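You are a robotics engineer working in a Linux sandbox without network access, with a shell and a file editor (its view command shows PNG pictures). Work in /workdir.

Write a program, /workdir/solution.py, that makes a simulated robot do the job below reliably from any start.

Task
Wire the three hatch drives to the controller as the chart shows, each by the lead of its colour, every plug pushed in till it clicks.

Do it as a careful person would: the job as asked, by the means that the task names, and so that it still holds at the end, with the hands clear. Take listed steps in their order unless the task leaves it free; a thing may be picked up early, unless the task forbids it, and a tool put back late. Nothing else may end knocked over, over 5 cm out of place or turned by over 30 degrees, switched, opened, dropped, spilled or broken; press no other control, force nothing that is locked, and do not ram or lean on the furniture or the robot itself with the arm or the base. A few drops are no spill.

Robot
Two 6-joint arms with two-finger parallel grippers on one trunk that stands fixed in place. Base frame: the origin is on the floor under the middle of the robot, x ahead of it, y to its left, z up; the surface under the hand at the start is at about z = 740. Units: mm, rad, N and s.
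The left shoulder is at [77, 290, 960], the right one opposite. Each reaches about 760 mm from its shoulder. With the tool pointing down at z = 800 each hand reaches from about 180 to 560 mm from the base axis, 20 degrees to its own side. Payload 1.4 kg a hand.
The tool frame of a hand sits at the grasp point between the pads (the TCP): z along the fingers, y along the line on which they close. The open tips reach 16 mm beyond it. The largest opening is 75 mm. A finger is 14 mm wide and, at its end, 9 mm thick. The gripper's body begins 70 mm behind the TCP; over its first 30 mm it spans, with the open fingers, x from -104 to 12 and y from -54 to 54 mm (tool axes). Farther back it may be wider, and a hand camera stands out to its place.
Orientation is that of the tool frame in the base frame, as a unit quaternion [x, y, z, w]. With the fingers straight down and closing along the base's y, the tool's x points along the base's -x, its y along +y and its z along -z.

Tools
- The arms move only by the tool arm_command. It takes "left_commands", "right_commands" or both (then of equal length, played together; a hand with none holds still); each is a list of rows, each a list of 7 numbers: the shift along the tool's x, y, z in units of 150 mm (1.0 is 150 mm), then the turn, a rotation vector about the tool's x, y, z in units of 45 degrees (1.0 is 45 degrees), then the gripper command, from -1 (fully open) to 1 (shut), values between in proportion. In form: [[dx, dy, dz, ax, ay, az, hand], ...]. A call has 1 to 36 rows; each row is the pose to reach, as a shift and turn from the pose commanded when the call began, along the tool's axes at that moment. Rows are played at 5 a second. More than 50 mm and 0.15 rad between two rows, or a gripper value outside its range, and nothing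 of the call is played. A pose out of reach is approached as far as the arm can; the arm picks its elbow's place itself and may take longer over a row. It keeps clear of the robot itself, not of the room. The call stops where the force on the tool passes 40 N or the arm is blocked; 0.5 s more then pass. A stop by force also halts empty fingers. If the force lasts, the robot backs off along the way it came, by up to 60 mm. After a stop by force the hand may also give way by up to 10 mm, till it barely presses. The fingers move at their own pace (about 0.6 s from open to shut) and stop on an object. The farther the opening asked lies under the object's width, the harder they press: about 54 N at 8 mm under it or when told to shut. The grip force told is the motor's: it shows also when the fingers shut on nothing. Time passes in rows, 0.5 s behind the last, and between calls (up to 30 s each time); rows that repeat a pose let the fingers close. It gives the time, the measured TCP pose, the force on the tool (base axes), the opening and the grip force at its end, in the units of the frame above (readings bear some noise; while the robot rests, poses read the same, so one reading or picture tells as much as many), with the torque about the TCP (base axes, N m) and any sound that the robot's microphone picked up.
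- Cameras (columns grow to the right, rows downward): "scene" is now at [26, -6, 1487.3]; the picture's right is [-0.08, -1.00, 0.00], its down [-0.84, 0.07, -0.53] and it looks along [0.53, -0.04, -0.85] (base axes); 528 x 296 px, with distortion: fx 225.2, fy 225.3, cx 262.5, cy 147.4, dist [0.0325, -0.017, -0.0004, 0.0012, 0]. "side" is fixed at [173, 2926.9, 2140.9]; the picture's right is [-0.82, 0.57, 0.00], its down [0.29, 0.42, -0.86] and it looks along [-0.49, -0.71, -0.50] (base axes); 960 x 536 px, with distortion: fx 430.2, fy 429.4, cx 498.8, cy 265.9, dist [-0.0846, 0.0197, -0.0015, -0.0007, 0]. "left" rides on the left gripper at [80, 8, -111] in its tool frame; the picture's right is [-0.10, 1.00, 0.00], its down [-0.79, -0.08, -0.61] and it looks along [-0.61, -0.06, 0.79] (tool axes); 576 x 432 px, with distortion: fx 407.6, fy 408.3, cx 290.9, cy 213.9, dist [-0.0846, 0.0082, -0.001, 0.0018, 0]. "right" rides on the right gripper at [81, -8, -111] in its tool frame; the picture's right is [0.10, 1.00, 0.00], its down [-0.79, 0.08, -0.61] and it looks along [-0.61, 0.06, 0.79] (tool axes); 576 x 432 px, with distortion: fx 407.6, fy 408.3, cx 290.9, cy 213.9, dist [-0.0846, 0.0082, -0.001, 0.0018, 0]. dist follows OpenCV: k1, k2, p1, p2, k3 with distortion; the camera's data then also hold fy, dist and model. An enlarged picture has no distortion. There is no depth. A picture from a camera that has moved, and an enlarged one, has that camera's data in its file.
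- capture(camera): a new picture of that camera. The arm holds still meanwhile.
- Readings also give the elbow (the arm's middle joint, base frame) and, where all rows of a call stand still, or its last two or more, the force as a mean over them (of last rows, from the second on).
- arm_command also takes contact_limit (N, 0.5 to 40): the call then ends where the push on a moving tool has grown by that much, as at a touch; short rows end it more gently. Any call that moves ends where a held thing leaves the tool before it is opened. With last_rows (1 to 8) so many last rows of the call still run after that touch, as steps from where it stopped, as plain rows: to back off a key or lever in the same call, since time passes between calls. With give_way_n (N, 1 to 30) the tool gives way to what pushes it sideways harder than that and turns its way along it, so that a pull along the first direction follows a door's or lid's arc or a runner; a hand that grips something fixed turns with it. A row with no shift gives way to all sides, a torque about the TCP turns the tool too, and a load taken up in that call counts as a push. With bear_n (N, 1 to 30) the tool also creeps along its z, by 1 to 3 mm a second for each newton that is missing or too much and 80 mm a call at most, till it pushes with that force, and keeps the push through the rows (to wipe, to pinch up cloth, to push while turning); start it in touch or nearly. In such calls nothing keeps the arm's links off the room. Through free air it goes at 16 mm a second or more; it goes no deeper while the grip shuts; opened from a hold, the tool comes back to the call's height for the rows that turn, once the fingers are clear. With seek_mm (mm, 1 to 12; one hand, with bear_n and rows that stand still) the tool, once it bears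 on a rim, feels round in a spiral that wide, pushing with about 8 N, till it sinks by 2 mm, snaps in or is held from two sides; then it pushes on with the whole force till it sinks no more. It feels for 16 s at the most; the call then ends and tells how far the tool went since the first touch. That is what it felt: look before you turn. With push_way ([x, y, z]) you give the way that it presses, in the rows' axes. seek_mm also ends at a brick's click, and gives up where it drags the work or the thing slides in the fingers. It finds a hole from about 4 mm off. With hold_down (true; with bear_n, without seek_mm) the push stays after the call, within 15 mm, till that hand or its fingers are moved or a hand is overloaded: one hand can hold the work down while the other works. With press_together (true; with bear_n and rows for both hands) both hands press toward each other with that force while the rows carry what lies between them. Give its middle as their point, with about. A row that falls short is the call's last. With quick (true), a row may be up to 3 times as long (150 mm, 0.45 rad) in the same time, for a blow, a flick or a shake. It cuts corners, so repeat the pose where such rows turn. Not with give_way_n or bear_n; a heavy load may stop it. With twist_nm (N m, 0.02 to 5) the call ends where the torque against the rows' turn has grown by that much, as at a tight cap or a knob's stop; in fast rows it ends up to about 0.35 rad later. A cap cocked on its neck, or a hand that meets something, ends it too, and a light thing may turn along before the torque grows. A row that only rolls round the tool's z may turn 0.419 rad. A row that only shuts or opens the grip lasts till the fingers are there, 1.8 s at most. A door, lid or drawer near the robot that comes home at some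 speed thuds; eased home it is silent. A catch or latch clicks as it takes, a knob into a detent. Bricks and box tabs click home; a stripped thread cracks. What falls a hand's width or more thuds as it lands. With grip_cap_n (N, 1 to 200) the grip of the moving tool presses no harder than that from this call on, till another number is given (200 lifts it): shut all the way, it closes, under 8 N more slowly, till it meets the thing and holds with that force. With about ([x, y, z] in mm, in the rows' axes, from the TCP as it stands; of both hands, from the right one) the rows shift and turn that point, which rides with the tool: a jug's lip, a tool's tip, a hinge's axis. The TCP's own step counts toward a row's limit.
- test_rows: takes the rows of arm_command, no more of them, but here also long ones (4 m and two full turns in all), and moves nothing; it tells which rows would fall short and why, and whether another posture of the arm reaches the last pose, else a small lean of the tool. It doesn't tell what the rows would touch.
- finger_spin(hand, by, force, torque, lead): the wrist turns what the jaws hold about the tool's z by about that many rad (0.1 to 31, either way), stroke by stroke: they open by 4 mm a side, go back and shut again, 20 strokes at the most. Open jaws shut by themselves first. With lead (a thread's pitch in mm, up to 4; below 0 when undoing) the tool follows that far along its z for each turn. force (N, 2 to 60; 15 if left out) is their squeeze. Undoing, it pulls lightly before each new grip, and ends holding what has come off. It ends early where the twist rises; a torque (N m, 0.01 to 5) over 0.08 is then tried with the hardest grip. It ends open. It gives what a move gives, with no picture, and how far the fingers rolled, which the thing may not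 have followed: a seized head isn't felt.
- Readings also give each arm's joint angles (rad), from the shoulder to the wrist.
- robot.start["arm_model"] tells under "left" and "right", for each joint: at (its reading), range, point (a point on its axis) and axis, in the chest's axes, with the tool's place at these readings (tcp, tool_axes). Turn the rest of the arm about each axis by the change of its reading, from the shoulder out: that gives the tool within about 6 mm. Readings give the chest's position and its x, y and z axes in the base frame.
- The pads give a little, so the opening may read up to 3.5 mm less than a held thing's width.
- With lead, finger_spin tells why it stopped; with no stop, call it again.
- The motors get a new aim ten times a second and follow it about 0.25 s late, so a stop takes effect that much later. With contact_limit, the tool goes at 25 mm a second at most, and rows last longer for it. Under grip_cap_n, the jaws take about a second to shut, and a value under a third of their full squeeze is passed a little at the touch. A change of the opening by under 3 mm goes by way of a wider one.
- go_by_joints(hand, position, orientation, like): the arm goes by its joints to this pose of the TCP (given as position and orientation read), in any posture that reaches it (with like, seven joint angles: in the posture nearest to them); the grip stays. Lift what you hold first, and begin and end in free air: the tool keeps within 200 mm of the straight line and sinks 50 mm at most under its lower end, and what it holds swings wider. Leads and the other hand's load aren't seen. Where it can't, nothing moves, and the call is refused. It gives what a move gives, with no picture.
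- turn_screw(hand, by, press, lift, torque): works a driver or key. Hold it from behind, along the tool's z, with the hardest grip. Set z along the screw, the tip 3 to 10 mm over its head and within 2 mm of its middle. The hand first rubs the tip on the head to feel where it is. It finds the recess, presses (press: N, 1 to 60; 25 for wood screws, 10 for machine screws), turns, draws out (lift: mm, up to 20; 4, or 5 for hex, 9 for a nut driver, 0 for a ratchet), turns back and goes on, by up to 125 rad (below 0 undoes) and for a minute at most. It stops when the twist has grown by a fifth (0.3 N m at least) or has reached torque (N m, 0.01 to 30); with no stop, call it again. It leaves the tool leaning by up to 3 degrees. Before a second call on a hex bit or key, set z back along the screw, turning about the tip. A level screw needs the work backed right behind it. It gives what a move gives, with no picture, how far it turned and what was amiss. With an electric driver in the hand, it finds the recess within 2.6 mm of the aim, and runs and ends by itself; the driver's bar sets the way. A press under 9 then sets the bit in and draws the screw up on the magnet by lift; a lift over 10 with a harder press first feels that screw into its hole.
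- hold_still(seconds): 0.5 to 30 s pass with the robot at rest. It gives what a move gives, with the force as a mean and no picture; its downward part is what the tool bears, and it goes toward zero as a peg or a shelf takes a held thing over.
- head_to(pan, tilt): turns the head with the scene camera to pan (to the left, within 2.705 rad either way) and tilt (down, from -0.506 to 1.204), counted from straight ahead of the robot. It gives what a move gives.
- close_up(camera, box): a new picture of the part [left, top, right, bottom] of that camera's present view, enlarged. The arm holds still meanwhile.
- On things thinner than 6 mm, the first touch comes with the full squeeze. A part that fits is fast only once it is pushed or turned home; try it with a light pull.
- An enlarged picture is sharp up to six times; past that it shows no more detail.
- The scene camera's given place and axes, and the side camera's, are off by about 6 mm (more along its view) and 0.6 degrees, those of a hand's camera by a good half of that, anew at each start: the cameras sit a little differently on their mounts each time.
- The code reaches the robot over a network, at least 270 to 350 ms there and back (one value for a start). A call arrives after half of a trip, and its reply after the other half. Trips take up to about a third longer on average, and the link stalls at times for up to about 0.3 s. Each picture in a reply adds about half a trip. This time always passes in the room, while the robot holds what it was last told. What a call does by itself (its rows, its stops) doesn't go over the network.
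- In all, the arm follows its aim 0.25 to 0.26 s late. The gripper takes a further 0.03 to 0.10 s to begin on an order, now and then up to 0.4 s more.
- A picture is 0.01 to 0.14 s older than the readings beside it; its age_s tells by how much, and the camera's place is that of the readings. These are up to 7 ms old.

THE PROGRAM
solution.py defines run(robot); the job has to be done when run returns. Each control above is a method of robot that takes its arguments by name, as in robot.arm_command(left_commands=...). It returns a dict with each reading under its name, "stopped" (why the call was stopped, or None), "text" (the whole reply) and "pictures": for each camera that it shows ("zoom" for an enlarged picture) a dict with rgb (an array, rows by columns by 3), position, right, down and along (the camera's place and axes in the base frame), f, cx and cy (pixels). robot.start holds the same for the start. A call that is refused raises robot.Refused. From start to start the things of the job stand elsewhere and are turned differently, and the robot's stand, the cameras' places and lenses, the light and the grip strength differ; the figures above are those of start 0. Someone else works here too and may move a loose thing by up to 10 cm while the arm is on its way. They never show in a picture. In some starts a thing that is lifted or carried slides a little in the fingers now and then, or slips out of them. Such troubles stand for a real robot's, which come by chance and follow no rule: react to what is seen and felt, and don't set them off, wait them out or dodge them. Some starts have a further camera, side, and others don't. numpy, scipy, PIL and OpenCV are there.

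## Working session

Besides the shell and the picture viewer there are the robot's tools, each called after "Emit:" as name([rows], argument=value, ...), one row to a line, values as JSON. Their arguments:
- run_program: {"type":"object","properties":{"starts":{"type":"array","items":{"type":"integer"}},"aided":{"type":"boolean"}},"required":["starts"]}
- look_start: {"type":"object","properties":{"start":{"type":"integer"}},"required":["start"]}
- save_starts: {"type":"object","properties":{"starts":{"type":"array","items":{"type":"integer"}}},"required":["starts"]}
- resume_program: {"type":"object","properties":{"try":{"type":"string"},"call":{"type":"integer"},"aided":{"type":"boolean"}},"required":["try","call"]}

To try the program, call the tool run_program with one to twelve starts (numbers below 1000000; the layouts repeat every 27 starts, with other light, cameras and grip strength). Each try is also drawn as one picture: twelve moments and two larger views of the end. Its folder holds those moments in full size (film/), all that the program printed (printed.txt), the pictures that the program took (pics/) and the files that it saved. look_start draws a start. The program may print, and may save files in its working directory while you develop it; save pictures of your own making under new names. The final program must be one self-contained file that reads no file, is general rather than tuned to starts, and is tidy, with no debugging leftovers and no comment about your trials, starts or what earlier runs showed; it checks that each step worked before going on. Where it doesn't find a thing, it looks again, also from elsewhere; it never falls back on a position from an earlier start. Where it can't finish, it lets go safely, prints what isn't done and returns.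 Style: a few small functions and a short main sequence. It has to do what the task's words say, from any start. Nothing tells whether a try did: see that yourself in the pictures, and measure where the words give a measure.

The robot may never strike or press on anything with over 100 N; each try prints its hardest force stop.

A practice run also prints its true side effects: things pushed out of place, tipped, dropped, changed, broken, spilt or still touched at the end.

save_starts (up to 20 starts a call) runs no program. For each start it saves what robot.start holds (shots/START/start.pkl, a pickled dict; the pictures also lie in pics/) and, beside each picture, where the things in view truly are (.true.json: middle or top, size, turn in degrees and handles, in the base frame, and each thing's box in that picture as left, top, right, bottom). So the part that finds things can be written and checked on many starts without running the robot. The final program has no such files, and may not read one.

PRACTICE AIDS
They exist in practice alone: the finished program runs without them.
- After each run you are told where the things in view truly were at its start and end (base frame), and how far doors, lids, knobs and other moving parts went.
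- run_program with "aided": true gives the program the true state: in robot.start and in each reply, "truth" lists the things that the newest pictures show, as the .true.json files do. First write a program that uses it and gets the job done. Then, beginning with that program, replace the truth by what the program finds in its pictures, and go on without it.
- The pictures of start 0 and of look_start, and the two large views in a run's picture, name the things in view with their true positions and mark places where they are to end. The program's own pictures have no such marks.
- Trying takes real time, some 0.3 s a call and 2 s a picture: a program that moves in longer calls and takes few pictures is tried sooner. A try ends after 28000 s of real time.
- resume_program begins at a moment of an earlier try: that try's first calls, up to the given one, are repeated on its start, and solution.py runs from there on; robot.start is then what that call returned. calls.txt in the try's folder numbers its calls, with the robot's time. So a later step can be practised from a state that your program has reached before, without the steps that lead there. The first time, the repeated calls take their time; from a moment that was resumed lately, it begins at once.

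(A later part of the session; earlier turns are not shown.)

```bash
cd /workdir; cat > tmp/tr.sh <<'E'
#!/bin/bash
# tr.sh RUN START : one line for each attempt
grep -v -E '  mv|  roll| ring | before | slid | first | second | hover |pressed|snap|blocked|check|sockets|chart|joints allow' /workdir/runs/$1_start$2/trace.txt | cut -c1-110 | sed 's/^ *//' | awk '/ try /{printf "\n"} {printf "%s | ",$0}' | sed 's/| [0-9]* \+/| /g; s/  */ /g; s/ 747\.[0-9]*\]/]/g; s/controller/c/; s/ pitch [-0-9.]* [0-9.]* tilt [-0-9.]*//g; s/\.[0-9]*//g' | cut -c1-${3:-300}; echo
E
chmod +x tmp/tr.sh; tmp/tr.sh 029 41; tmp/tr.sh 029 38; python3 - <<'E'
import glob,re,numpy as np
v=[]
for f in glob.glob('/workdir/runs/02[69]_*/trace.txt'):
    new=True
    for l in open(f):
        if ' try ' in l: new=True
        m=re.search(r'hold tip \[(.*?)\]',l)
        if m and new: v.append(np.array(m[1].split(),float)); new=False
v=np.array(v); print(len(v),np.percentile(v[:,0],[1,5,10,25,50,75,90,95,99]).round(1),np.percentile(v[:,2],[1,5,50,95,99]))
E
```

```text
38 blue drive 3 try take_lead t 54 | found [452 414 746] 93 T[448 413 747] 90 | take (4, -2, 15, 0, 0, 0) [ 6 137] [452 412 762 ] | centre -1 7 | down [-1 -1 0] | width 13 | put down [414 399] 55 | 
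56 blue c A try take_lead t 116 | found [ 478 -176] -84 T[ 477 -176 747] 90 | take (4, -2, 30, 0, 15, 0) [6e+00 3e+38] [ 473 -170 761] | centre 2 7 | down [-0 -0 1 ] | width 13 | put down [ 408 -161] -55 | 
72 blue drive 3 try plug_in t 161 | found [406 434] 83 T[399 433 747] 90 | down [-2 -0 1] | width 13 | hold tip [-11 0 -4 ] | hold tip [-11 0 -3] | 
101 blue c A try plug_in t 206 | found [ 384 -213] -117 T[ 383 -213 747] 90 | take (4, -2, -15, 10, 0, 0) [70 3] [ 383 -219 759] | centre 2 7 | down [-2 -1 7] | width 13 | put down [ 398 -198] -70 | 
116 blue c A try plug_in t 306 | found [ 394 -196] -127 T[ 393 -197 747] 90 | take (4, -2, -15, 20, 0, 0) [58 24] [ 394 -203 759 ] | centre 1 7 | down [1 4 8] | width 13 | put down [ 408 -201] -70 | 
132 blue c A try plug_in t 347 | found [ 409 -212] -116 T[ 408 -213 747] 90 | take (4, -2, 0, 10, 0, 0) [37 30] [ 409 -215 761] | centre 1 7 | down [ 0 -1 0] | width 13 | put down [ 408 -197] -55 | 
147 blue c A try plug_in t 385 | found [ 398 -213] -120 T[ 397 -213 747] 90 | take (4, -2, -15, 10, 0, 0) [53 21] [ 396 -218 759 ] | centre 1 7 | down [ 0 -0 8] | width 13 | put down [ 398 -198] -70 | 
162 blue c A try plug_in t 425 | found [ 397 -206] -120 T[ 394 -207 747] 90 | take (4, -2, -15, 10, 0, 0) [55 11] [ 395 -212 759 ] | centre 0 7 | down [ 0 -0 8] | width 13 | put down [ 408 -211] -70 | 
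177 blue c A try plug_in t 464 | found [ 408 -217] -111 T[ 406 -218 747] 90 | take (4, -2, -15, 0, 0, 0) [48 20] [ 406 -223 759] | centre 0 7 | down [ 5 -1 1] | width 13 | put down [ 408 -202] -70 | 
192 blue c A try plug_in t 504 | found [ 396 -229] -121 T[ 395 -229 747] 90 | take (4, -2, -15, 10, 0, 0) [54 10] [ 394 -235 759 ] | centre 1 7 | down [-1 -0 8 ] | width 13 | put down [ 408 -214] -70 | 
207 red c B try plug_in t 545 | found [ 308 -328] -96 T[ 306 -326 747] 90 | down [-1 -0 0] | width 13 | hold tip [-12 -0 -4] | hold tip [-12 -0 -4] | 
235 yellow c C try plug_in t 602 | found [ 364 -244] -96 T[ 362 -243 747] 90 | down [0 0 0] | width 13 | hold tip [-14 -0 -4] | hold tip [-15 -0 -4] | 
261 yellow drive 2 try plug_in t 267 | found [372 316 746] 89 T[363 315 747] 90 | down [1 0 0] | width 13 | hold tip [-8 0 -5] | hold tip [-8 0 -4] | 
287 red drive 1 try plug_in t 711 | found [436 277 746] 68 T[428 274 747] 90 | take (4, -2, 0, 0, 0, 0) [ 9 38] [437 278 760] | centre -1 8 | down [ 0 -0 -0 ] | width 13 | put down [416 367] 55 | 
303 red drive 1 try plug_in t 747 | found [416 370 747 ] 60 T[408 371 747] 90 | down [ 0 0 -0] | width 13 | hold tip [-12 0 -5] | hold tip [-14 0 -4] | 
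343 blue c A try plug_in t 817 | found [ 411 -244] -126 T[ 409 -245 747] 90 | take (4, -2, -15, 10, 0, 0) [ 9 35] [ 409 -250 759 ] | centre 0 7 | down [-1 -1 0] | width 14 | put down [ 378 -229] -55 | 
360 blue c A try plug_in t 875 | found [ 381 -246] -114 T[ 379 -246 748] 90 | take (4, -2, -15, 0, 0, 0) [24 61] [ 379 -251 759 ] | centre 0 7 | down [-2 -0 -0] | width 13 | put down [ 378 -231] -55 | 
375 blue c A try plug_in t 915 | found [ 380 -255 747 ] -101 T[ 376 -255 750] 90 | down [-0 -0 1 ] | width 13 | hold tip [-25 -1 -2] | TROUBLE the plug needs a new grip | put down [ 398 -260] -55 | 
391 blue c A try plug_in t 957 | found [ 381 -262] -69 T[ 378 -261 750] 90 | down [-0 -0 -1] | width 14 | hold tip [-11 -0 -4] | hold tip [-10 -0 -4] | cpu 86 time 1047 | 


38 blue drive 3 try take_lead t 54 | found [402 213] 88 T[410 217 747] 90 | take (4, -2, 0, 10, 0, 0) [11 12] [401 215 761] | centre 0 7 | down [-1 0 0] | width 13 | put down [343 198] 55 | 
54 red c B try take_lead t 112 | found [ 385 -262] -90 T[ 387 -262 747] 90 | take (50, -9, 15, 0, 0, 0) [ 8 14 ] [ 385 -214 755] | centre 0 2 | down [-0 -0 3] | width 1 | put down [ 352 -250] -55 | 
70 blue drive 3 try plug_in t 151 | found [337 229] 84 T[347 234 747] 90 | down [-2 0 -0] | width 13 | hold tip [-11 0 -5] | hold tip [-11 0 -5] | 
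98 blue c A try plug_in t 193 | found [ 408 -350] -67 T[ 410 -348 747] 90 | take (50, -9, 30, 0, 0, 0) [ 8 44] [ 389 -301 755] | centre -1 2 | down [-1 0 3] | width 2 | put down [ 353 -335] -55 | 
113 blue c A try plug_in t 286 | found [ 347 -340] -54 T[ 350 -338 747] 90 | down [ 0 0 -0] | width 13 | hold tip [-14 -0 -5] | hold tip [-15 -0 -5] | 
140 red c B try plug_in t 341 | found [ 340 -262] -68 T[ 343 -261 747] 90 | down [ 1 -1 0] | width 13 | hold tip [-10 -0 -4] | hold tip [-10 -0 -4] | 
166 yellow c C try plug_in t 394 | found [ 221 -471 747 ] -94 T[ 226 -467 747] 90 | take (70, -9, -15, -30, -15, 180) [ 36 212] [ 235 -393 750] | centre 4 1 | down [ 1 -0 12] | width 0 | TROUBLE the fingers missed the lead | 
177 yellow c C try plug_in t 448 | found [ 222 -470] -94 T[ 226 -467 747] 90 | take (110, -9, -15, 30, -15, 0) [6e+01 3e+38] [ 235 -368 750] | centre 3 2 | down [ 1 0 12] | width 0 | TROUBLE the fingers missed the lead | 
187 yellow c C try plug_in t 497 | found [ 222 -471] -94 T[ 226 -467 747] 90 | take (60, -9, -15, -30, -15, 180) [3e+01 3e+38] [ 235 -403 750] | centre 3 1 | down [ 0 -0 12] | width 0 | TROUBLE the fingers missed the lead | 
197 yellow c C try plug_in t 547 | found [ 220 -479] -101 T[ 225 -475 747] 90 | take (4, -2, -15, -30, -15, 180) [7e+01 3e+38] [ 231 -468 757] | centre 1 7 | down [0 0 7] | width 13 | put down [ 342 -464] -85 | 
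212 yellow c C try plug_in t 597 | found [ 348 -482] -64 T[ 351 -478 747] 90 | down [ 0 -0 0] | width 13 | hold tip [-13 -0 -4] | hold tip [-14 -0 -3] | 
238 yellow drive 2 try plug_in t 251 | found [260 95 747 ] 89 T[269 105 747] 90 | take (4, -2, -15, -10, 0, 0) [86 50] [262 101 758] | centre -2 8 | down [0 1 1] | width 13 | put down [319 135] 55 | 
253 yellow drive 2 try plug_in t 691 | found [319 135] 57 T[326 141 747] 90 | down [1 0 0] | width 13 | hold tip [-10 -0 -4] | hold tip [-10 0 -5 ] | 
279 red drive 1 try plug_in t 742 | found [356 266] 80 T[366 268 747] 90 | down [ 0 0 -0] | width 13 | hold tip [-11 0 -4] | hold tip [-11 -0 -4] | cpu 165 time 840 | 

154 [-22.3 -15.8 -15.  -13.2 -11.6 -10.4  -9.2  -8.5  -7.4] [-7.194 -5.935 -4.5   -2.425 -0.66 ]
```

```bash
cd /workdir; ls runs/029_start39/*.jpg; ls runs/029_start39/pics | sed -n '60,75p'; cat tmp/r2.py
```

```text
runs/029_start39/dbg0.jpg
runs/029_start39/dbg1.jpg
runs/029_start39/dbg2.jpg
runs/029_start39/dbg3.jpg
runs/029_start39/dbg4.jpg
106_zoom.png
107_zoom.json
107_zoom.png
112_zoom.json
112_zoom.png
113_zoom.json
113_zoom.png
115_zoom.json
115_zoom.png
117_zoom.json
117_zoom.png
121_zoom.json
121_zoom.png
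123_zoom.json
123_zoom.png
130_right.json
import sys; sys.path.insert(0,'tmp')
from refit import *
import collections
C=collections.Counter(); t0=time.time()
for s in map(int,sys.argv[2:]):
  face=L[s%27][0]
  for i,a,p,T in captures(sys.argv[1],s):
    for c in COLOURS:
        dbg.FITS.clear(); F=[f for f in find_plugs(p,c,0.4) if f[0,3]<face-12]
        ts=[np.array(t['centre']) for t in T if t['name']==c+' plug' and t['centre'][2]<755]
        bad=False
        for f in F:
            d=min([norm((f[:3,3]-t)[:2]) for t in ts]+[99])
            k='ok' if d<12 else 'false'; C[k]+=1
            if k=='false': print(s,i,c,'false',f[:3,3],d); bad=True
        for t in ts:
            px=p.project(t)
            if 40<px[0]<536 and 30<px[1]<400 and not p.fingers[int(px[1]),int(px[0])] and p.scale(t)>1.1 and px[1]<260 and min([norm((f[:3,3]-t)[:2]) for f in F]+[99])>12: C['miss']+=1; print(s,i,c,'miss',t,px); bad=True
        if bad:
            if dbg.FITS: dbg.keep(f'{s} {i} {c}')
            else: dbg.show(p,f'{s} {i} {c}')
print(C,time.time()-t0); mont()
```

```bash
cd /workdir; wc -l dev/main.py dev/dbg.py; cat dev/build.sh; sed -n 1,330p dev/main.py
```

```text
 1008 dev/main.py
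   67 dev/dbg.py
 1075 total
#!/bin/bash
# build.sh dev|final
cd /workdir
if [ "$1" = final ]; then grep -v '#D$' dev/main.py > solution.py; else cp dev/main.py solution.py; fi
python3 -c "import solution" && wc -l solution.py
"""Wire three hatch drives to their controller as the chart shows, guided by the two hand cameras.

Poses are 4 x 4 matrices in the base frame and lengths are in mm. A plug's frame lies in the middle of its body, with x
toward the pin. A hold is a plug's pose in the tool frame. The left hand serves the drives, the right the controller.
"""
from collections import namedtuple
from dataclasses import dataclass
from itertools import accumulate, combinations, product

import cv2
import numpy as np
from numpy.linalg import inv, norm
from scipy import ndimage
from scipy.spatial.transform import Rotation
import sys; sys.path.insert(0, "/workdir/dev"); import dbg  #D

TABLE = 740.0
PLUG_LEVEL = TABLE + 7.5
SOCKET_LEVEL = TABLE + 42
BOX_TOP = TABLE + 80
TRAVEL_LEVEL = BOX_TOP + 32
COLOURS = ("red", "yellow", "blue")
RING_RADIUS = 9.18
BODY, BODY_EDGE = np.array([14.9, 7.42, 7.42]), 2.0
EMPTY_GRIP = 0.8  # fingers that shut on nothing read less
FINGERTIP = np.array([6.0, 0, 16])  # the fingertips' rear corners in the tool frame
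AHEAD, DOWN = np.array([1.0, 0, 0]), np.array([0, 0, -1.0])
CLEAR_RAY = np.array([-0.41, 0, 0.912])  # a line of sight of the hand camera that passes the fingers
JOINTS = [0, 1, 3, 4, 5, 6]
FRICTION = np.radians([0.2, 0.65, 0.52, 0.42, 0.28, 0.24])  # how far each joint trails its command
STIFFNESS = np.array([80e3, 80e3, 80e3, 10e3, 10e3, 10e3])  # N mm per rad
SURVEY = [(290, 250, 990, 0, 0), (290, 250, 990, 0, 25), (290, 250, 990, 0, 50), (300, 330, 950, 35, 5),
          (380, 150, 920, -10, 25), (380, 330, 900, 0, 35), (330, 250, 900, 80, 20), (280, 200, 930, -30, -10)]
MORE_SURVEY = [(340, y, 900, 0, pitch) for pitch in (30, 20) for y in (420, 300, 180, 60)]
TABLE_MAP = np.array([[1.0, 0, 120], [0, 1, -650], [0, 0, PLUG_LEVEL], [0, 0, 1]])  # map pixel to table point
TABLE_MAP_SIZE = (580, 1300)
OWN_BODY = np.array([[[-500, -900, 0], [176, 900, 845]], [[-500, -900, 0], [128, 900, 1300]]])  # the stand and the trunk


class Trouble(Exception):
    """A step did not work."""


# Geometry

def turn(vector):
    vector = np.asarray(vector, float)
    angle = norm(vector, axis=-1)[..., None, None] + 1e-12
    cross = np.cross(np.eye(3), vector[..., None, :]) / angle
    return np.eye(3) + np.sin(angle) * cross + (1 - np.cos(angle)) * cross @ cross


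def turn_vector(pose):
    return Rotation.from_matrix(pose[:3, :3]).as_rotvec()


def rigid(shift, axes=np.eye(3)):
    pose = np.zeros(np.shape(shift)[:-1] + (4, 4))
    pose[..., :3, :3], pose[..., :3, 3], pose[..., 3, 3] = axes, shift, 1
    return pose


def frame(position, yaw=0.0, pitch=0.0, roll=0.0):
    yaw, pitch, roll = np.radians([yaw, pitch, roll])
    return rigid(position, turn([0, 0, yaw]) @ turn([0, -pitch, 0]) @ turn([roll, 0, 0]))


def hand(position, yaw=0.0, pitch=0.0):
    """Tool pose with the fingers leaning forward from straight down by pitch."""
    return frame(position, yaw, pitch) * [-1, 1, -1, 1]


class Grip(namedtuple("Grip", "back height pitch skew roll flip", defaults=(0, 0, 0))):
    """A way to take a plug or its lead, with the fingertips that far behind the plug's middle and that high over it."""

    @property
    def pose(self):
        """The tool in the plug's frame."""
        return frame([-self.back, 0, self.height], roll=self.roll) @ hand([0, 0, 0], self.flip + self.skew, self.pitch) @ rigid(-FINGERTIP)

    @property
    def hold(self):
        """The closing fingers turn the plug square to them."""
        return inv(self._replace(skew=0, roll=0).pose)

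    @property
    def opening(self):
        return (25 if self.back < BODY[0] else 20) + 0.4 * abs(self.skew)


PLUGGING = Grip(11.5, -4.5, 40)


def raised(pose, height):
    """Higher up, and from some height on also back from the boxes."""
    return rigid([min(0, 5 - height / 4), 0, height]) @ pose


def overhead(pose):
    return raised(pose, max(0, TRAVEL_LEVEL - pose[2, 3]))


def heading(pose):
    return np.degrees(np.arctan2(pose[1, 0], pose[0, 0]))


def apply(pose, points):
    return (pose[..., :3, :3] @ np.asarray(points, float)[..., None])[..., 0] + pose[..., :3, 3]


def subdivide(start, end):
    """Poses up to the end, no farther apart than two rows may be."""
    step = inv(start) @ end
    count = int(max(norm(step[:3, 3]) / 48, norm(turn_vector(step)) / 0.145)) + 1
    return [start @ rigid(share * step[:3, 3], turn(share * turn_vector(step))) for share in np.arange(1, count + 1) / count]


def chain(pivots, turns):
    """Motion of each link when the joints at these pivots turn by these rotation vectors."""
    steps = rigid(pivots) @ rigid(0 * pivots, turn(turns)) @ rigid(-pivots)
    return np.array(list(accumulate(np.moveaxis(steps, -3, 0), np.matmul)))


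def minimise(misfit, x, rounds):
    """Robust Gauss-Newton; misfit gives the errors of the measurements and of the priors, in standard deviations."""
    for left in range(rounds, 0, -1):
        errors, priors = misfit(x)
        both = np.r_[errors, priors]
        slopes = np.array([(np.concatenate(misfit(x + step)) - both) * 1e3 for step in 1e-3 * np.eye(len(x))]).T
        weights = np.r_[1 / np.hypot(1, errors / (2 * left)), np.ones(len(priors))]
        x = x - np.linalg.lstsq(slopes * weights[:, None], both * weights, rcond=None)[0]
    return x


def body_points():
    ways = np.array([frame([0, 0, 0], yaw, pitch)[:3, 0] for yaw, pitch in product(range(5, 360, 10), range(-85, 90, 10))])
    return np.sign(ways) * (BODY - BODY_EDGE) + BODY_EDGE * ways


def finger_points(side, opening, bulge=0):
    tip = np.array([[6, 0, 16], [6, 7, 16], [-5, 7, 16], [-5, 0, 16]])
    root = np.array([[12, 0, -62], [12, 20, -62], [-95, 20, bulge - 62], [-95, 0, bulge - 62]])
    return (np.linspace(tip, root, 40).reshape(-1, 3) + [0, opening / 2, 0]) * [1, side, 1]


BODY_POINTS = body_points()
RING_POINTS = turn(np.radians(np.arange(0, 360, 5))[:, None] * [1, 0, 0]) @ [0, 0, RING_RADIUS]
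HOUSING_POINTS = np.array([*product(np.linspace(-104, 12, 9), np.linspace(-54, 54, 7), (-70, -100)), *product((40, 70, 100), (-28, 0, 28), (-92, -130))])


def clearance(tool, opening, boxes):
    """How far the hand stays from the boxes. The fingers' front edges touch sooner than they seem to."""
    points = np.r_[finger_points(1, opening, 28), finger_points(-1, opening, 28), HOUSING_POINTS]
    points = (tool[..., :3, :3] @ points.T + tool[..., :3, 3:])[..., None, :, :]
    return np.maximum(boxes[:, 0, :, None] - points, points - boxes[:, 1, :, None]).max(-2).min()


# Pictures

def camera_pose(data):
    return rigid(data["position"], np.array([data["right"], data["down"], data["along"]]).T)


class Picture:
    """An undistorted picture of a hand camera."""

    def __init__(self, data, arm):
        self.rgb = data["rgb"]
        self.lens = np.array([[data["f"], 0, data["cx"]], [0, data["f"], data["cy"]], [0, 0, 1]])
        if "dist" in data:
            given = self.lens + np.diag([0, data["fy"] - data["f"], 0])
            self.rgb = cv2.undistort(self.rgb, given, np.array(data["dist"], float), None, self.lens)
        self.posture, self.pose_read = arm.posture(arm.angles()), camera_pose(data)
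        self.pose = true_camera(self.posture, self.pose_read, arm.errors)
        self.fingers = self.finger_mask(arm.tool(), arm.read("grip_width"))

    def project(self, points):
        local = apply(inv(self.pose), points) @ self.lens.T
        return local[..., :2] / local[..., 2:]

    def scale(self, point):
        """Pixels to the mm at that point; negative behind the camera."""
        return self.lens[0, 0] / apply(inv(self.pose), point)[2]

    def on_level(self, pixel, level):
        ray = self.pose[:3, :3] @ inv(self.lens) @ [*pixel, 1]
        return self.pose[:3, 3] + ray * (level - self.pose[2, 3]) / ray[2]

    def table_map(self, mask):
        to_pixel = self.lens @ (inv(self.pose) @ TABLE_MAP)[:3]
        return cv2.warpPerspective(mask.astype(np.float32), to_pixel, TABLE_MAP_SIZE, flags=cv2.INTER_LINEAR | cv2.WARP_INVERSE_MAP) > 0.5

    def channels(self):
        return cv2.GaussianBlur(self.rgb.astype(np.float32), (0, 0), 0.7).transpose(2, 0, 1) + 4

    def chroma(self, colour):
        r, g, b = self.channels()
        return {"red": r - g, "yellow": g - b, "blue": b - g}[colour]

    def mask(self, colour):
        r, g, b = channels = self.channels()
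        least = 0.3 * np.maximum(channels.max(0), 45)
        if colour == "red":
            return (r - np.maximum(g, b) > least) & (g - b < 0.25 * r)
        if colour == "yellow":
            return (np.minimum(r, 1.15 * g) - b > least) & (g - b > 0.25 * r) & (r > 0.9 * g)
        return (1.3 * (b - np.maximum(1.1 * r, g)) > least) & (r < 0.6 * b)

    def leads(self, but=None):
        return np.any([self.mask(colour) for colour in COLOURS if colour != but], 0)

    def finger_mask(self, tool, opening):
        covered = np.zeros(self.rgb.shape[:2], np.uint8)
        for side in (-1, 1):
            pixels = self.project(apply(tool, finger_points(side, opening)))
            cv2.fillConvexPoly(covered, cv2.convexHull(pixels.astype(np.int32)), 1)
        return covered > 0


def depth_inside(mask):
    return cv2.distanceTransform(mask.astype(np.uint8), cv2.DIST_L2, 5)


def sample(image, pixels):
    return ndimage.map_coordinates(image.astype(np.float32), [pixels[..., 1], pixels[..., 0]], order=1, mode="nearest")


def outline(pixels, count=90):
    """Weights that blend the pixels into places spread round their hull, and the outward normals there."""
    first = cv2.convexHull(pixels.astype(np.float32), returnPoints=False)[:, 0]
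    second = np.roll(first, -1)
    sides = pixels[second] - pixels[first]
    lengths = np.r_[0, np.cumsum(norm(sides, axis=1))]
    share, side = np.modf(np.interp((np.arange(count) + 0.5) / count * lengths[-1], lengths, np.arange(len(lengths))))
    side = side.astype(int)
    return np.c_[first[side], second[side]], np.c_[1 - share, share], sides[side, ::-1] * [1, -1] / norm(sides[side], axis=1)[:, None]


def fit_shape(picture, image, shape, pose_of, spread, reach, leads, trusted=True):
    """Fit the outline of a convex shape to where image falls off. Gives its pose and the share of outline found."""
    x = np.zeros(len(spread))
    scale = picture.scale(pose_of(x)[:3, 3])
    blur, free = max(1.0, 0.15 * scale), depth_inside(~(picture.fingers | leads)) > 0.8 * scale
    for span in np.geomspace(reach, 0.5, 6):
        pairs, weights, normals = outline(picture.project(apply(pose_of(x), shape)))
        points = (shape[pairs] * weights[..., None]).sum(1)
        rim = picture.project(apply(pose_of(x), points))
        offsets = np.arange(-span * scale - 2 * blur, span * scale + 2 * blur, blur / 4)
        lines = rim[:, None] + normals[:, None] * offsets[:, None]
        fall = -10 * ndimage.gaussian_filter1d(sample(image, lines), 4, order=1, mode="nearest") * sample(trusted & free, lines)
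        best = (fall * np.exp(-0.5 * (offsets / offsets[-1]) ** 2)).argmax(1)
        seen = (fall[np.arange(len(best)), best] > 0.08) & (sample(free, rim + 1.5 * scale * normals) > 0.5)
        edges = rim + normals * offsets[best, None]

        def misfit(x):
            gaps = ((edges - picture.project(apply(pose_of(x), points))) * normals).sum(1)
            return gaps[seen] / max(0.5, 0.3 * span * scale), x / spread
        x = minimise(misfit, x, 2)
    dbg.fit(picture, picture.project(apply(pose_of(x), points)), edges[seen], (np.abs(misfit(x)[0]) < 2.5).sum() / len(seen))  #D
    return pose_of(x), (np.abs(misfit(x)[0]) < 2.5).sum() / len(seen)


def fit_plug(picture, colour, guess, spread, reach):
    """Refine a plug's pose; spread tells how unsure its x, y, z, yaw, pitch and roll are."""
    chroma, mask = picture.chroma(colour), picture.mask(colour)
    if not mask.any():
        return guess, 0.0
    trusted = depth_inside(mask) < 1 + 1.2 * picture.scale(guess[:3, 3])
    image = np.maximum(chroma / np.percentile(chroma[mask], 70), -0.2)
    return fit_shape(picture, image, BODY_POINTS, lambda x: guess @ frame(x[:3], *x[3:]), spread, reach, picture.leads(colour), trusted)


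def fit_ring(picture, guess, spread, reach):
    pose, share = fit_shape(picture, picture.channels()[0] / 100, RING_POINTS, lambda x: rigid(guess + x), spread, reach, picture.leads())
    return pose[:3, 3], share


def fit_lying_plug(picture, colour, guess):
    """A twisted lead may hold its plug on an edge, so several rolls are tried. The pose given leaves the roll out."""
    fits = [fit_plug(picture, colour, guess @ frame([0, 0, 0], roll=roll), [6, 6, 3, 10, 5, 12], 7) for roll in (0, -30, 30)]
    plug, share = max(fits, key=lambda fit: fit[1])
    dbg.say("  roll", np.degrees(np.arcsin(plug[2, 1])), [round(fit[1], 2) for fit in fits])  #D
    return frame(plug[:3, 3], heading(plug), np.degrees(np.arcsin(plug[2, 0]))), share


def find_plugs(picture, colour, least_share):
    """Poses of the plugs of that colour that lie on the table, the best seen first. Other leads may cross them."""
    own = picture.table_map(picture.mask(colour))
    room = depth_inside(own | picture.table_map(ndimage.binary_dilation(picture.leads(colour), iterations=2)) & (depth_inside(~own) < 4.5))
    labels, count = ndimage.label(room > 6.2)
    ways = np.radians(np.arange(0, 360, 3))
    tails = -np.arange(12, 30)[:, None, None] * np.c_[np.cos(ways), np.sin(ways)]
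    found = []
    for label in range(1, count + 1):
        core = np.argwhere(labels == label)
        if 8 < len(core) < 500:
            middle = np.average(core, 0, room[tuple(core.T)] - 6)[::-1]
            boots = sample(room, middle + tails).mean(0)
            guess = frame((TABLE_MAP @ [*middle, 1])[:3], np.degrees(ways[boots.argmax()]))
            if boots.max() > 3.2 and picture.scale(guess[:3, 3]) > 0:
                found.append(fit_plug(picture, colour, guess, [5, 5, 0.3, 15, 0.1, 0.1], 3))
    return [plug for plug, share in sorted(found, key=lambda fit: -fit[1]) if share > least_share]


def follow_lead(picture, colour, plug):
    """For each 10 mm along the lead behind a plug, the pose that the plug would have if the lead ran straight from there."""
    depth, poses = depth_inside(picture.mask(colour)), {0: plug}
    spot = frame(plug[:3, 3], heading(plug)) @ rigid(-20 * AHEAD)
    for back in range(30, 121, 10):
        steps = [spot @ frame([0, 0, 0], bend) @ rigid(-10 * AHEAD) for bend in sorted(range(-15, 16, 3), key=abs)]
        spot = max(steps, key=lambda step: sample(depth, picture.project(apply(step, np.outer([0, -5, -10], AHEAD) + 3 * DOWN))).sum())
        poses[back] = spot @ rigid(back * AHEAD)
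    return poses


def centre_on(picture, colour, plug, back):
    """Shift a pose sideways till it lies on what is seen of that colour, that far behind the plug's middle."""
    depth, line = depth_inside(picture.mask(colour)), np.array([[x - back, 0, 0 if back < BODY[0] else -4] for x in (-4, 0, 4)])
    shifts = np.arange(-16, 16.1, 0.5)
    depths = np.array([sample(depth, picture.project(apply(plug, line + [0, shift, 0]))).mean() for shift in shifts])
    if depths.max() < 0.8 * picture.scale(plug[:3, 3]):
        raise Trouble("the lead was not where it had been seen")
    dbg.say("  centre", shifts[depths.argmax()], depths.max() / picture.scale(plug[:3, 3])); dbg.fit(picture, picture.project(apply(plug, line)), picture.project(apply(plug, line + [0, shifts[depths.argmax()], 0])), 0); dbg.keep("centre")  #D
    return plug @ rigid([0, shifts[depths.argmax()], 0])


def ring_between(outer, hole):
    """Middle and radius of the ring that these two contours bound, if they do."""
    if len(outer) < 48 or not 0.04 < cv2.contourArea(hole) / cv2.contourArea(outer) < 0.32:
        return None
```

```bash
cd /workdir; sed -n 330,690p dev/main.py
```

```text
        return None
    centre, size, angle = cv2.fitEllipse(outer)
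    to_circle = 2 * turn([0, 0, np.radians(angle)])[:2, :2] / np.maximum(size, 1e-3)
    rim, inner = ((contour[:, 0] - centre) @ to_circle for contour in (outer, hole))
    big, small = (norm(points - points.mean(0), axis=1) for points in (rim, inner))
    if big.std() < 0.035 and small.std() < 0.16 * small.mean() and norm(inner.mean(0)) < 0.13:
        return np.r_[centre, max(size) / 2]
    return None


def find_rings(picture):
    """Pixels of the light rings round the sockets."""
    grey = cv2.resize(picture.channels().mean(0), None, fx=3, fy=3, interpolation=cv2.INTER_CUBIC)
    groups = []
    for level in np.geomspace(28, 204, 22):
        contours, links = cv2.findContours((grey > level).astype(np.uint8), cv2.RETR_CCOMP, cv2.CHAIN_APPROX_NONE)
        for hole, link in zip(contours, links[0] if contours else []):
            ring = ring_between(contours[link[3]], hole) if link[3] >= 0 else None
            if ring is not None:
                group = next((group for group in groups if norm(group[0][:2] - ring[:2]) < ring[2] / 2), None)
                groups.append([ring]) if group is None else group.append(ring)
    rings = [(np.median(group, 0) - [1, 1, 0]) / 3 for group in groups]
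    return [ring[:2] for ring in rings if 0.8 < ring[2] / picture.scale(picture.on_level(ring[:2], SOCKET_LEVEL)) / RING_RADIUS < 1.35]


def find_fingertips(pictures, expected):
    """Pixels of the open fingers' tips, which are dark in all pictures."""
    grey = np.max([picture.rgb.min(2) for picture in pictures], 0).astype(np.float32)
    tips = []
    for corner in expected.astype(int) - 30:
        patch = cv2.resize(grey[corner[1]:corner[1] + 60, corner[0]:corner[0] + 60], None, fx=4, fy=4, interpolation=cv2.INTER_CUBIC)
        rows, columns = np.nonzero(patch <= (np.percentile(patch, 5) + np.median(patch)) / 2)
        tips.append(corner + (np.array([columns[rows < rows.min() + 12].mean(), rows.min()]) - 1.5) / 4)
    return np.array(tips)


# The chart

def find_bar(picture, colour):
    """Right end and run of the chart's line of that colour. The hand camera sees the chart upside down."""
    labels, count = ndimage.label(picture.mask(colour))
    for label in np.argsort(-np.bincount(labels.ravel())[1:])[:4] + 1:
        pixels = np.argwhere(labels == label)[:, ::-1].astype(np.float32)
        middle, size, angle = cv2.minAreaRect(pixels)
        run = turn([0, 0, np.radians(angle)])[:2, np.argmax(size)] * max(size)
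        if 50 < max(size) and 6 * min(size) < max(size) < 30 * min(size) and len(pixels) > 0.65 * np.prod(size) and abs(run[1]) < abs(run[0]):
            run *= -np.sign(run[0])
            return middle + run / 2, run
    raise Trouble(f"no {colour} line seen on the chart")


def read_letter(picture, end, run):
    """The letter on the tile at the end of a line, told by how many holes it has."""
    down, right = np.mgrid[-0.24:0.24:96j, -0.06:0.54:120j][..., None]
    patch = sample(picture.channels()[0], end + right * run + down * run[::-1] * [-1, 1]).clip(0, 255).astype(np.uint8)
    light = patch > cv2.threshold(patch, 0, 1, cv2.THRESH_OTSU)[0]
    labels, _ = ndimage.label(light)
    sizes = np.bincount(labels.ravel())
    sizes[np.r_[0, labels[0], labels[-1], labels[:, 0], labels[:, -1]]] = 0
    letter = labels == sizes.argmax()
    holes = (np.bincount(ndimage.label(ndimage.binary_fill_holes(letter) & ~letter)[0].ravel())[1:] > 0.015 * sizes.max()).sum()
    dbg.patch(patch)  #D
    if not 200 < sizes.max() < 2000 or holes > 2:
        raise Trouble("a letter of the chart is not clear")
    return "CAB"[holes]


def read_chart(arm, controller):
    """Colour and controller socket for drives 1, 2 and 3."""
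    for aside, distance, pitch in product((-70, -140, 0, 80), (560, 500), (45, 38)):
        spot = controller + [250, aside, 75]
        if arm.face(spot, distance, [pitch], 0):
            picture = arm.zoom(spot, 480)
            dbg.show(picture, "chart")  #D
            try:
                rows = sorted(((colour, *find_bar(picture, colour)) for colour in COLOURS), key=lambda row: -row[1][1])
                chart = [(colour, read_letter(picture, end, run)) for colour, end, run in rows]
            except Trouble:
                continue
            if len({letter for _, letter in chart}) == 3:
                return chart
    raise Trouble("the chart could not be read")


# The arms. Their errors are 6 joint offsets, 4 sags, 6 joint gains, and the shift and turn of the camera on its mount.

Posture = namedtuple("Posture", "angles pivots spindles tool loads")
USUAL_ERRORS = np.r_[[0] * 6, 0.02, 0.08, 0.4, 0.2, [0] * 12]
ERROR_SPREAD = np.r_[1.5, 2.5, 2.5, 3, 2, 2.5, 0.1, 0.2, 0.6, 0.5, [1] * 6, 2.5, 2.5, 6, 0.3, 0.3, 0.3]
MIDDLE_ANGLES = np.array([0, 0.8, 1.0, 1.1, 1.57, 0])


def bend(posture, errors):
    """The motion that takes a pose of the hand as read to the true one."""
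    sag = np.r_[0, errors[6:10], 0] * (posture.loads - [0, 7, 4.5, 0, 0, 0])
    slips = np.radians(errors[:6] + sag + errors[10:16] * (posture.angles - [0, 0.4, 1.3, 1, 1.57, 0]))
    return chain(posture.pivots, posture.spindles * slips[..., None])[-1]


def mount_error(errors):
    return rigid(errors[16:19], turn(np.radians(errors[19:])))


def true_camera(posture, pose_read, errors):
    return bend(posture, errors) @ pose_read @ mount_error(errors)


class Arm:
    def __init__(self, robot, side):
        self.robot, self.side, self.readings = robot, side, dict(robot.start)
        self.sign = 1 if side == "left" else -1
        model, chest = robot.start["arm_model"][side], np.array(robot.start["chest position"])
        self.at, self.limits, pivots, self.spindles = (np.array(model[key])[JOINTS] for key in ("at", "range", "point", "axis"))
        self.pivots, self.home = pivots + chest, rigid(model["tcp"] + chest, np.array(model["tool_axes"]).T)
        self.camera = robot.start["pictures"][side]
        self.mount = inv(self.tool_read()) @ camera_pose(self.camera)
        self.errors, self.aim, self.opening, self.hold, self.sounds = USUAL_ERRORS, self.tool_read(), 75, None, []

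    def read(self, name):
        return self.readings[f"{self.side}_{name}"]

    def angles(self):
        return self.solve(self.tool_read(), np.array(self.read("joint angles"))[JOINTS])

    def tool_read(self):
        return rigid(self.read("position"), Rotation.from_quat(self.read("orientation")).as_matrix())

    def tool(self):
        return bend(self.posture(self.angles()), self.errors) @ self.tool_read()

    def posture(self, angles):
        links = chain(self.pivots, self.spindles * (angles - self.at)[:, None])
        pivots, spindles, tool = apply(links, self.pivots), apply(links, self.spindles) - links[:, :3, 3], links[-1] @ self.home
        masses = np.array([(pivots[1] + pivots[2]) / 2, (pivots[2] + pivots[3]) / 2, pivots[4], pivots[5], 0.6 * pivots[5] + 0.4 * tool[:3, 3]])
        levers = np.cross(masses - pivots[:, None], [0, 0, -1]) @ spindles[..., None]
        return Posture(angles, pivots, spindles, tool, np.triu(levers[..., 0], -1) @ [0.012, 0.01, 0.004, 0.004, 0.007])

    def solve(self, tool_read, angles=MIDDLE_ANGLES):
        for _ in range(30):
            now = self.posture(angles)
            gap = np.r_[tool_read[:3, 3] - now.tool[:3, 3], 200 * turn_vector(tool_read @ inv(now.tool))]
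            slopes = np.c_[np.cross(now.spindles, now.tool[:3, 3] - now.pivots), 200 * now.spindles]
            step = np.linalg.solve(slopes @ slopes.T + 25 * np.eye(6), slopes @ gap)
            angles = np.clip(angles + step / max(1, 2 * np.abs(step).max()), *self.limits.T)
            if np.abs(angles - now.angles).max() < 2e-4:
                break
        return angles

    def angles_for(self, tool):
        """Joint readings at which the tool truly stands at that pose."""
        angles = self.solve(tool)
        for _ in range(3):
            angles = self.solve(inv(bend(self.posture(angles), self.errors)) @ tool, angles)
        return angles

    def reaches(self, tool, margin=0.05):
        posture = self.posture(self.angles_for(tool))
        if norm((bend(posture, self.errors) @ posture.tool - tool)[:3]) > 1 or clearance(posture.tool, 75, OWN_BODY) < 0:
            return False
        return np.abs(posture.angles[:, None] - self.limits).min() > margin

    def play(self, poses):
        """Command these poses, given as the arm reads them, and tell whether all were played."""
        poses = [pose for pair in zip([self.aim] + poses, poses) for pose in subdivide(*pair)]
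        for first in range(0, len(poses), 36):
            steps = inv(self.aim) @ np.array(poses[first:first + 36])
            rows = [np.r_[step[:3, 3] / 150, turn_vector(step) / (np.pi / 4), 1 - 2 * self.opening / 75].tolist() for step in steps]
            self.readings.update(self.robot.arm_command(**{f"{self.side}_commands": rows}))
            self.sounds += [line for line in self.readings["text"].splitlines() if line.startswith("heard")]
            dbg.reply(self)  #D
            if self.readings["stopped"] or "out of reach" in self.readings["text"]:
                self.aim = self.tool_read()
                return False
            self.aim = self.aim @ steps[-1]
        return True

    def glide(self, start, end, pace):
        """Poses that turn the joints evenly with the TCP on a line. Each joint is led by as much as it trails."""
        start, end = np.array([start, end]) + FRICTION * np.sign(end - start)
        ends = [self.posture(angles).tool[:3, 3] for angles in (start, end)]
        count = int(max(norm(ends[1] - ends[0]) / pace, np.abs(end - start).sum() / 0.12)) + 2
        poses = [rigid(place, self.posture(angles).tool[:3, :3]) for place, angles in zip(np.linspace(*ends, count), np.linspace(start, end, count))]
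        return poses[1:] + poses[-1:]

    def move(self, tool, pace=30):
        return self.play(self.glide(self.angles(), self.angles_for(tool), pace))

    def approach(self, tool, way, within):
        """Go exactly to a pose. Coming along the same way each time, the joints trail alike, so a miss can be made up."""
        goal = self.angles_for(tool)
        run_up = goal - self.angles_for(rigid(-5 * way) @ tool)
        start = goal - np.sign(run_up) * np.maximum(np.abs(run_up), 0.005)
        for _ in range(4):
            if not self.play(self.glide(self.angles(), start, 12) + self.glide(start, goal, 3.5)):
                return
            dbg.moved(self, tool, within, _)  #D
            if norm(np.cross(apply(self.tool(), FINGERTIP) - apply(tool, FINGERTIP), way)) < within:
                return
            self.aim = self.posture(goal + FRICTION * np.sign(run_up) + 0.7 * (self.angles() - goal)).tool

    def step(self, shift):
        """The joints' present aim, and their turn for a small shift of the tool."""
        tool = self.tool()
        return self.solve(self.aim, self.angles()), self.angles_for(rigid(shift) @ tool) - self.angles_for(tool)

    def advance(self, shift, pace):
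        """Go on along the way of the last approach."""
        aimed, step = self.step(shift)
        shares = np.r_[np.linspace(0, 1, int(norm(shift) / pace) + 2)[1:], 1]
        return self.play([self.posture(aimed + share * step).tool for share in shares])

    def push(self, point, depth):
        """Go on along +x till it clicks. The aim leads so that the soft joints press at the point without tilting the hand."""
        aimed, step = self.step(depth * AHEAD)
        posture = self.posture(aimed)
        give = np.cross(posture.spindles, point - posture.pivots)[:, 0] / STIFFNESS
        for forces in (range(2, 17, 2), (19, 22, 25)):
            finished = self.play([self.posture(aimed + min(1, force / 10) * step + force * give).tool for force in forces])
            dbg.say(" pressed", self.held() - point, self.sounds, self.read("force"))  #D
            if self.clicked() or not finished:
                break
        if finished:
            self.play([self.posture(aimed + step + force * give).tool for force in (10, 4, 0)])

    def clicked(self):
        return any("snap" in sound or "click" in sound for sound in self.sounds)

    def rise(self):
        if self.tool()[2, 3] < TRAVEL_LEVEL - 10:
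            self.move(overhead(self.tool()), pace=15)

    def travel(self, tool):
        """Go up, across above the boxes, and down."""
        self.rise()
        self.move(overhead(tool))
        if tool[2, 3] < TRAVEL_LEVEL:
            self.move(tool, pace=15)

    def open_to(self, opening):
        self.opening, self.hold = opening, None
        self.play([self.aim])

    def held(self):
        """Where the plug in the fingers is."""
        return apply(self.tool(), self.hold[:3, 3])

    def park(self):
        place = hand([280, self.sign * 330, 980])
        if norm(self.tool()[:3, 3] - place[:3, 3]) > 40:
            self.travel(place)

    def face(self, point, distance=280, pitches=(0, -10, 10, 20, 30), yaw=None):
        """Bring a point into the camera's view, clear of the fingers, if the arm can."""
        if yaw is None:
            yaw = np.degrees(np.arctan2(*(point - self.pivots[0])[1::-1])) / 2
        for pitch in pitches:
            tool = hand(point, yaw, pitch) @ rigid(-self.mount[:3, 3] - distance * CLEAR_RAY)
            if tool[0, 3] > 200 and self.reaches(tool):
                self.travel(tool)
                return True
        return False

    def look(self):
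        return Picture(self.robot.capture(camera=self.side)["pictures"][self.side], self)

    def zoom(self, point, width):
        """An enlarged picture that spans that many mm round a point."""
        local = apply(inv(self.tool() @ self.mount @ mount_error(self.errors)), point)
        flat, camera, size = local[:2] / local[2], self.camera, np.array(self.camera["rgb"].shape[1::-1])
        pixel = [camera["cx"], camera["cy"]] + camera["f"] * flat * (1 + camera["dist"][0] * flat @ flat)
        half = size / 2 * np.clip(width * camera["f"] / local[2] / size[0], 1 / 6, 1)
        pixel = np.clip(pixel, half, size - half)
        reply = self.robot.close_up(camera=self.side, box=np.r_[pixel - half, pixel + half].astype(int).tolist())
        return Picture(reply["pictures"]["zoom"], self)


class Survey:
    """Rings and plugs seen from many poses. That each must stand in one place tells the arm's errors."""

    OPEN_TIPS = np.array([[6.2, -39.4, 15.6], [6.2, 39.4, 15.6]])

    def __init__(self, arm):
        self.arm, self.pictures, self.sightings, self.kinds, self.places = arm, [], [], [], np.zeros((0, 3))

    def look_from(self, x, y, z, yaw, pitch):
        self.arm.travel(hand([x, self.arm.sign * y, z], self.arm.sign * yaw, pitch))
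        picture = self.arm.look()
        self.pictures.append(picture)
        for pixel in find_rings(picture):
            self.note(picture, "ring", picture.on_level(pixel, SOCKET_LEVEL))
        for colour in COLOURS:
            for plug in find_plugs(picture, colour, 0.55):
                self.note(picture, colour, np.r_[plug[:2, 3], PLUG_LEVEL])
        if self.sightings:
            self.calibrate()

    def note(self, picture, kind, place):
        same = [mark for mark, known in enumerate(self.places) if self.kinds[mark] == kind and norm((known - place) * [0.6, 1, 1]) < 30]
        if not same:
            self.kinds.append(kind)
            self.places = np.r_[self.places, [place]]
        self.sightings.append((picture, (same + [len(self.kinds) - 1])[0], picture.project(place)))

    def calibrate(self):
        arm, (pictures, marks, pixels), lens = self.arm, zip(*self.sightings), self.pictures[0].lens
        postures = Posture(*map(np.array, zip(*(picture.posture for picture in pictures))))
        poses_read, middle = np.array([picture.pose_read for picture in pictures]), arm.posture(MIDDLE_ANGLES)
        tips = apply(inv(arm.mount), self.OPEN_TIPS) @ lens.T
        pixels = np.r_[pixels, find_fingertips(self.pictures, tips[:, :2] / tips[:, 2:])]

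        def misfit(x):
            errors, places = x[:22], np.c_[x[22:].reshape(-1, 2), self.places[:, 2]]
            seen = apply(inv(true_camera(postures, poses_read, errors)), places[list(marks)])
            seen = np.r_[seen, apply(inv(arm.mount @ mount_error(errors)), self.OPEN_TIPS)] @ lens.T
            drift = (bend(middle, errors) @ middle.tool - middle.tool)[:3, 3]
            return (seen[:, :2] / seen[:, 2:] - pixels).ravel() / 1.2, np.r_[(errors - USUAL_ERRORS) / ERROR_SPREAD, drift / 3]
        x = minimise(misfit, np.r_[arm.errors, self.places[:, :2].ravel()], 4)
        arm.errors, self.places[:, :2] = x[:22], x[22:].reshape(-1, 2)
        self.fit = np.median(np.abs(misfit(x)[0])), misfit(x)[0][-4:]  #D

    def found(self, kind):
        """Places of that kind, from the arm's own side inward."""
        return sorted((place for known, place in zip(self.kinds, self.places) if known == kind), key=lambda place: -self.arm.sign * place[1])

    def sockets(self):
        """Three evenly spaced rings in a row, from left to right, or none."""
        rows = [np.array(row[::self.arm.sign]) for row in combinations(self.found("ring"), 3)]
        rows = [row for row in rows if np.ptp(row[:, 0]) < 15 and abs(row[:, 1] @ [1, -2, 1]) < 12 and row[0, 1] - row[1, 1] > 45]
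        return next((list(row) for row in rows if row[0, 0] < min(row[0, 0] for row in rows) + 50), [])

    def spots(self):
        """Places on the table before the sockets, from which all of it on this side is seen."""
        first, _, last = self.sockets()
        return [np.array([first[0] - back, y, PLUG_LEVEL]) for back in (70, 190) for y in np.linspace(first[1] + 90, last[1] - 100, 4)]


def survey(arm):
    seen = Survey(arm)
    for view in SURVEY:
        seen.look_from(*view)
    for view in MORE_SURVEY:
        if not seen.sockets():
            seen.look_from(*view)
    dbg.say(arm.side, "sockets", np.array(seen.sockets()).ravel(), "fit", *seen.fit, len(seen.pictures), len(seen.sightings), "mount", arm.errors[16:])  #D
    if not seen.sockets():
        raise Trouble(f"the sockets on the {arm.side} were not found")
    arm.park()
    return seen


# The job

@dataclass(eq=False)
class End:
    """One end of a lead, and the socket that it belongs in."""
    colour: str
    name: str
    arm: Arm
    socket: np.ndarray
    lies: np.ndarray  # where the plug was last known to be
    spots: list  # where else to look for it
```

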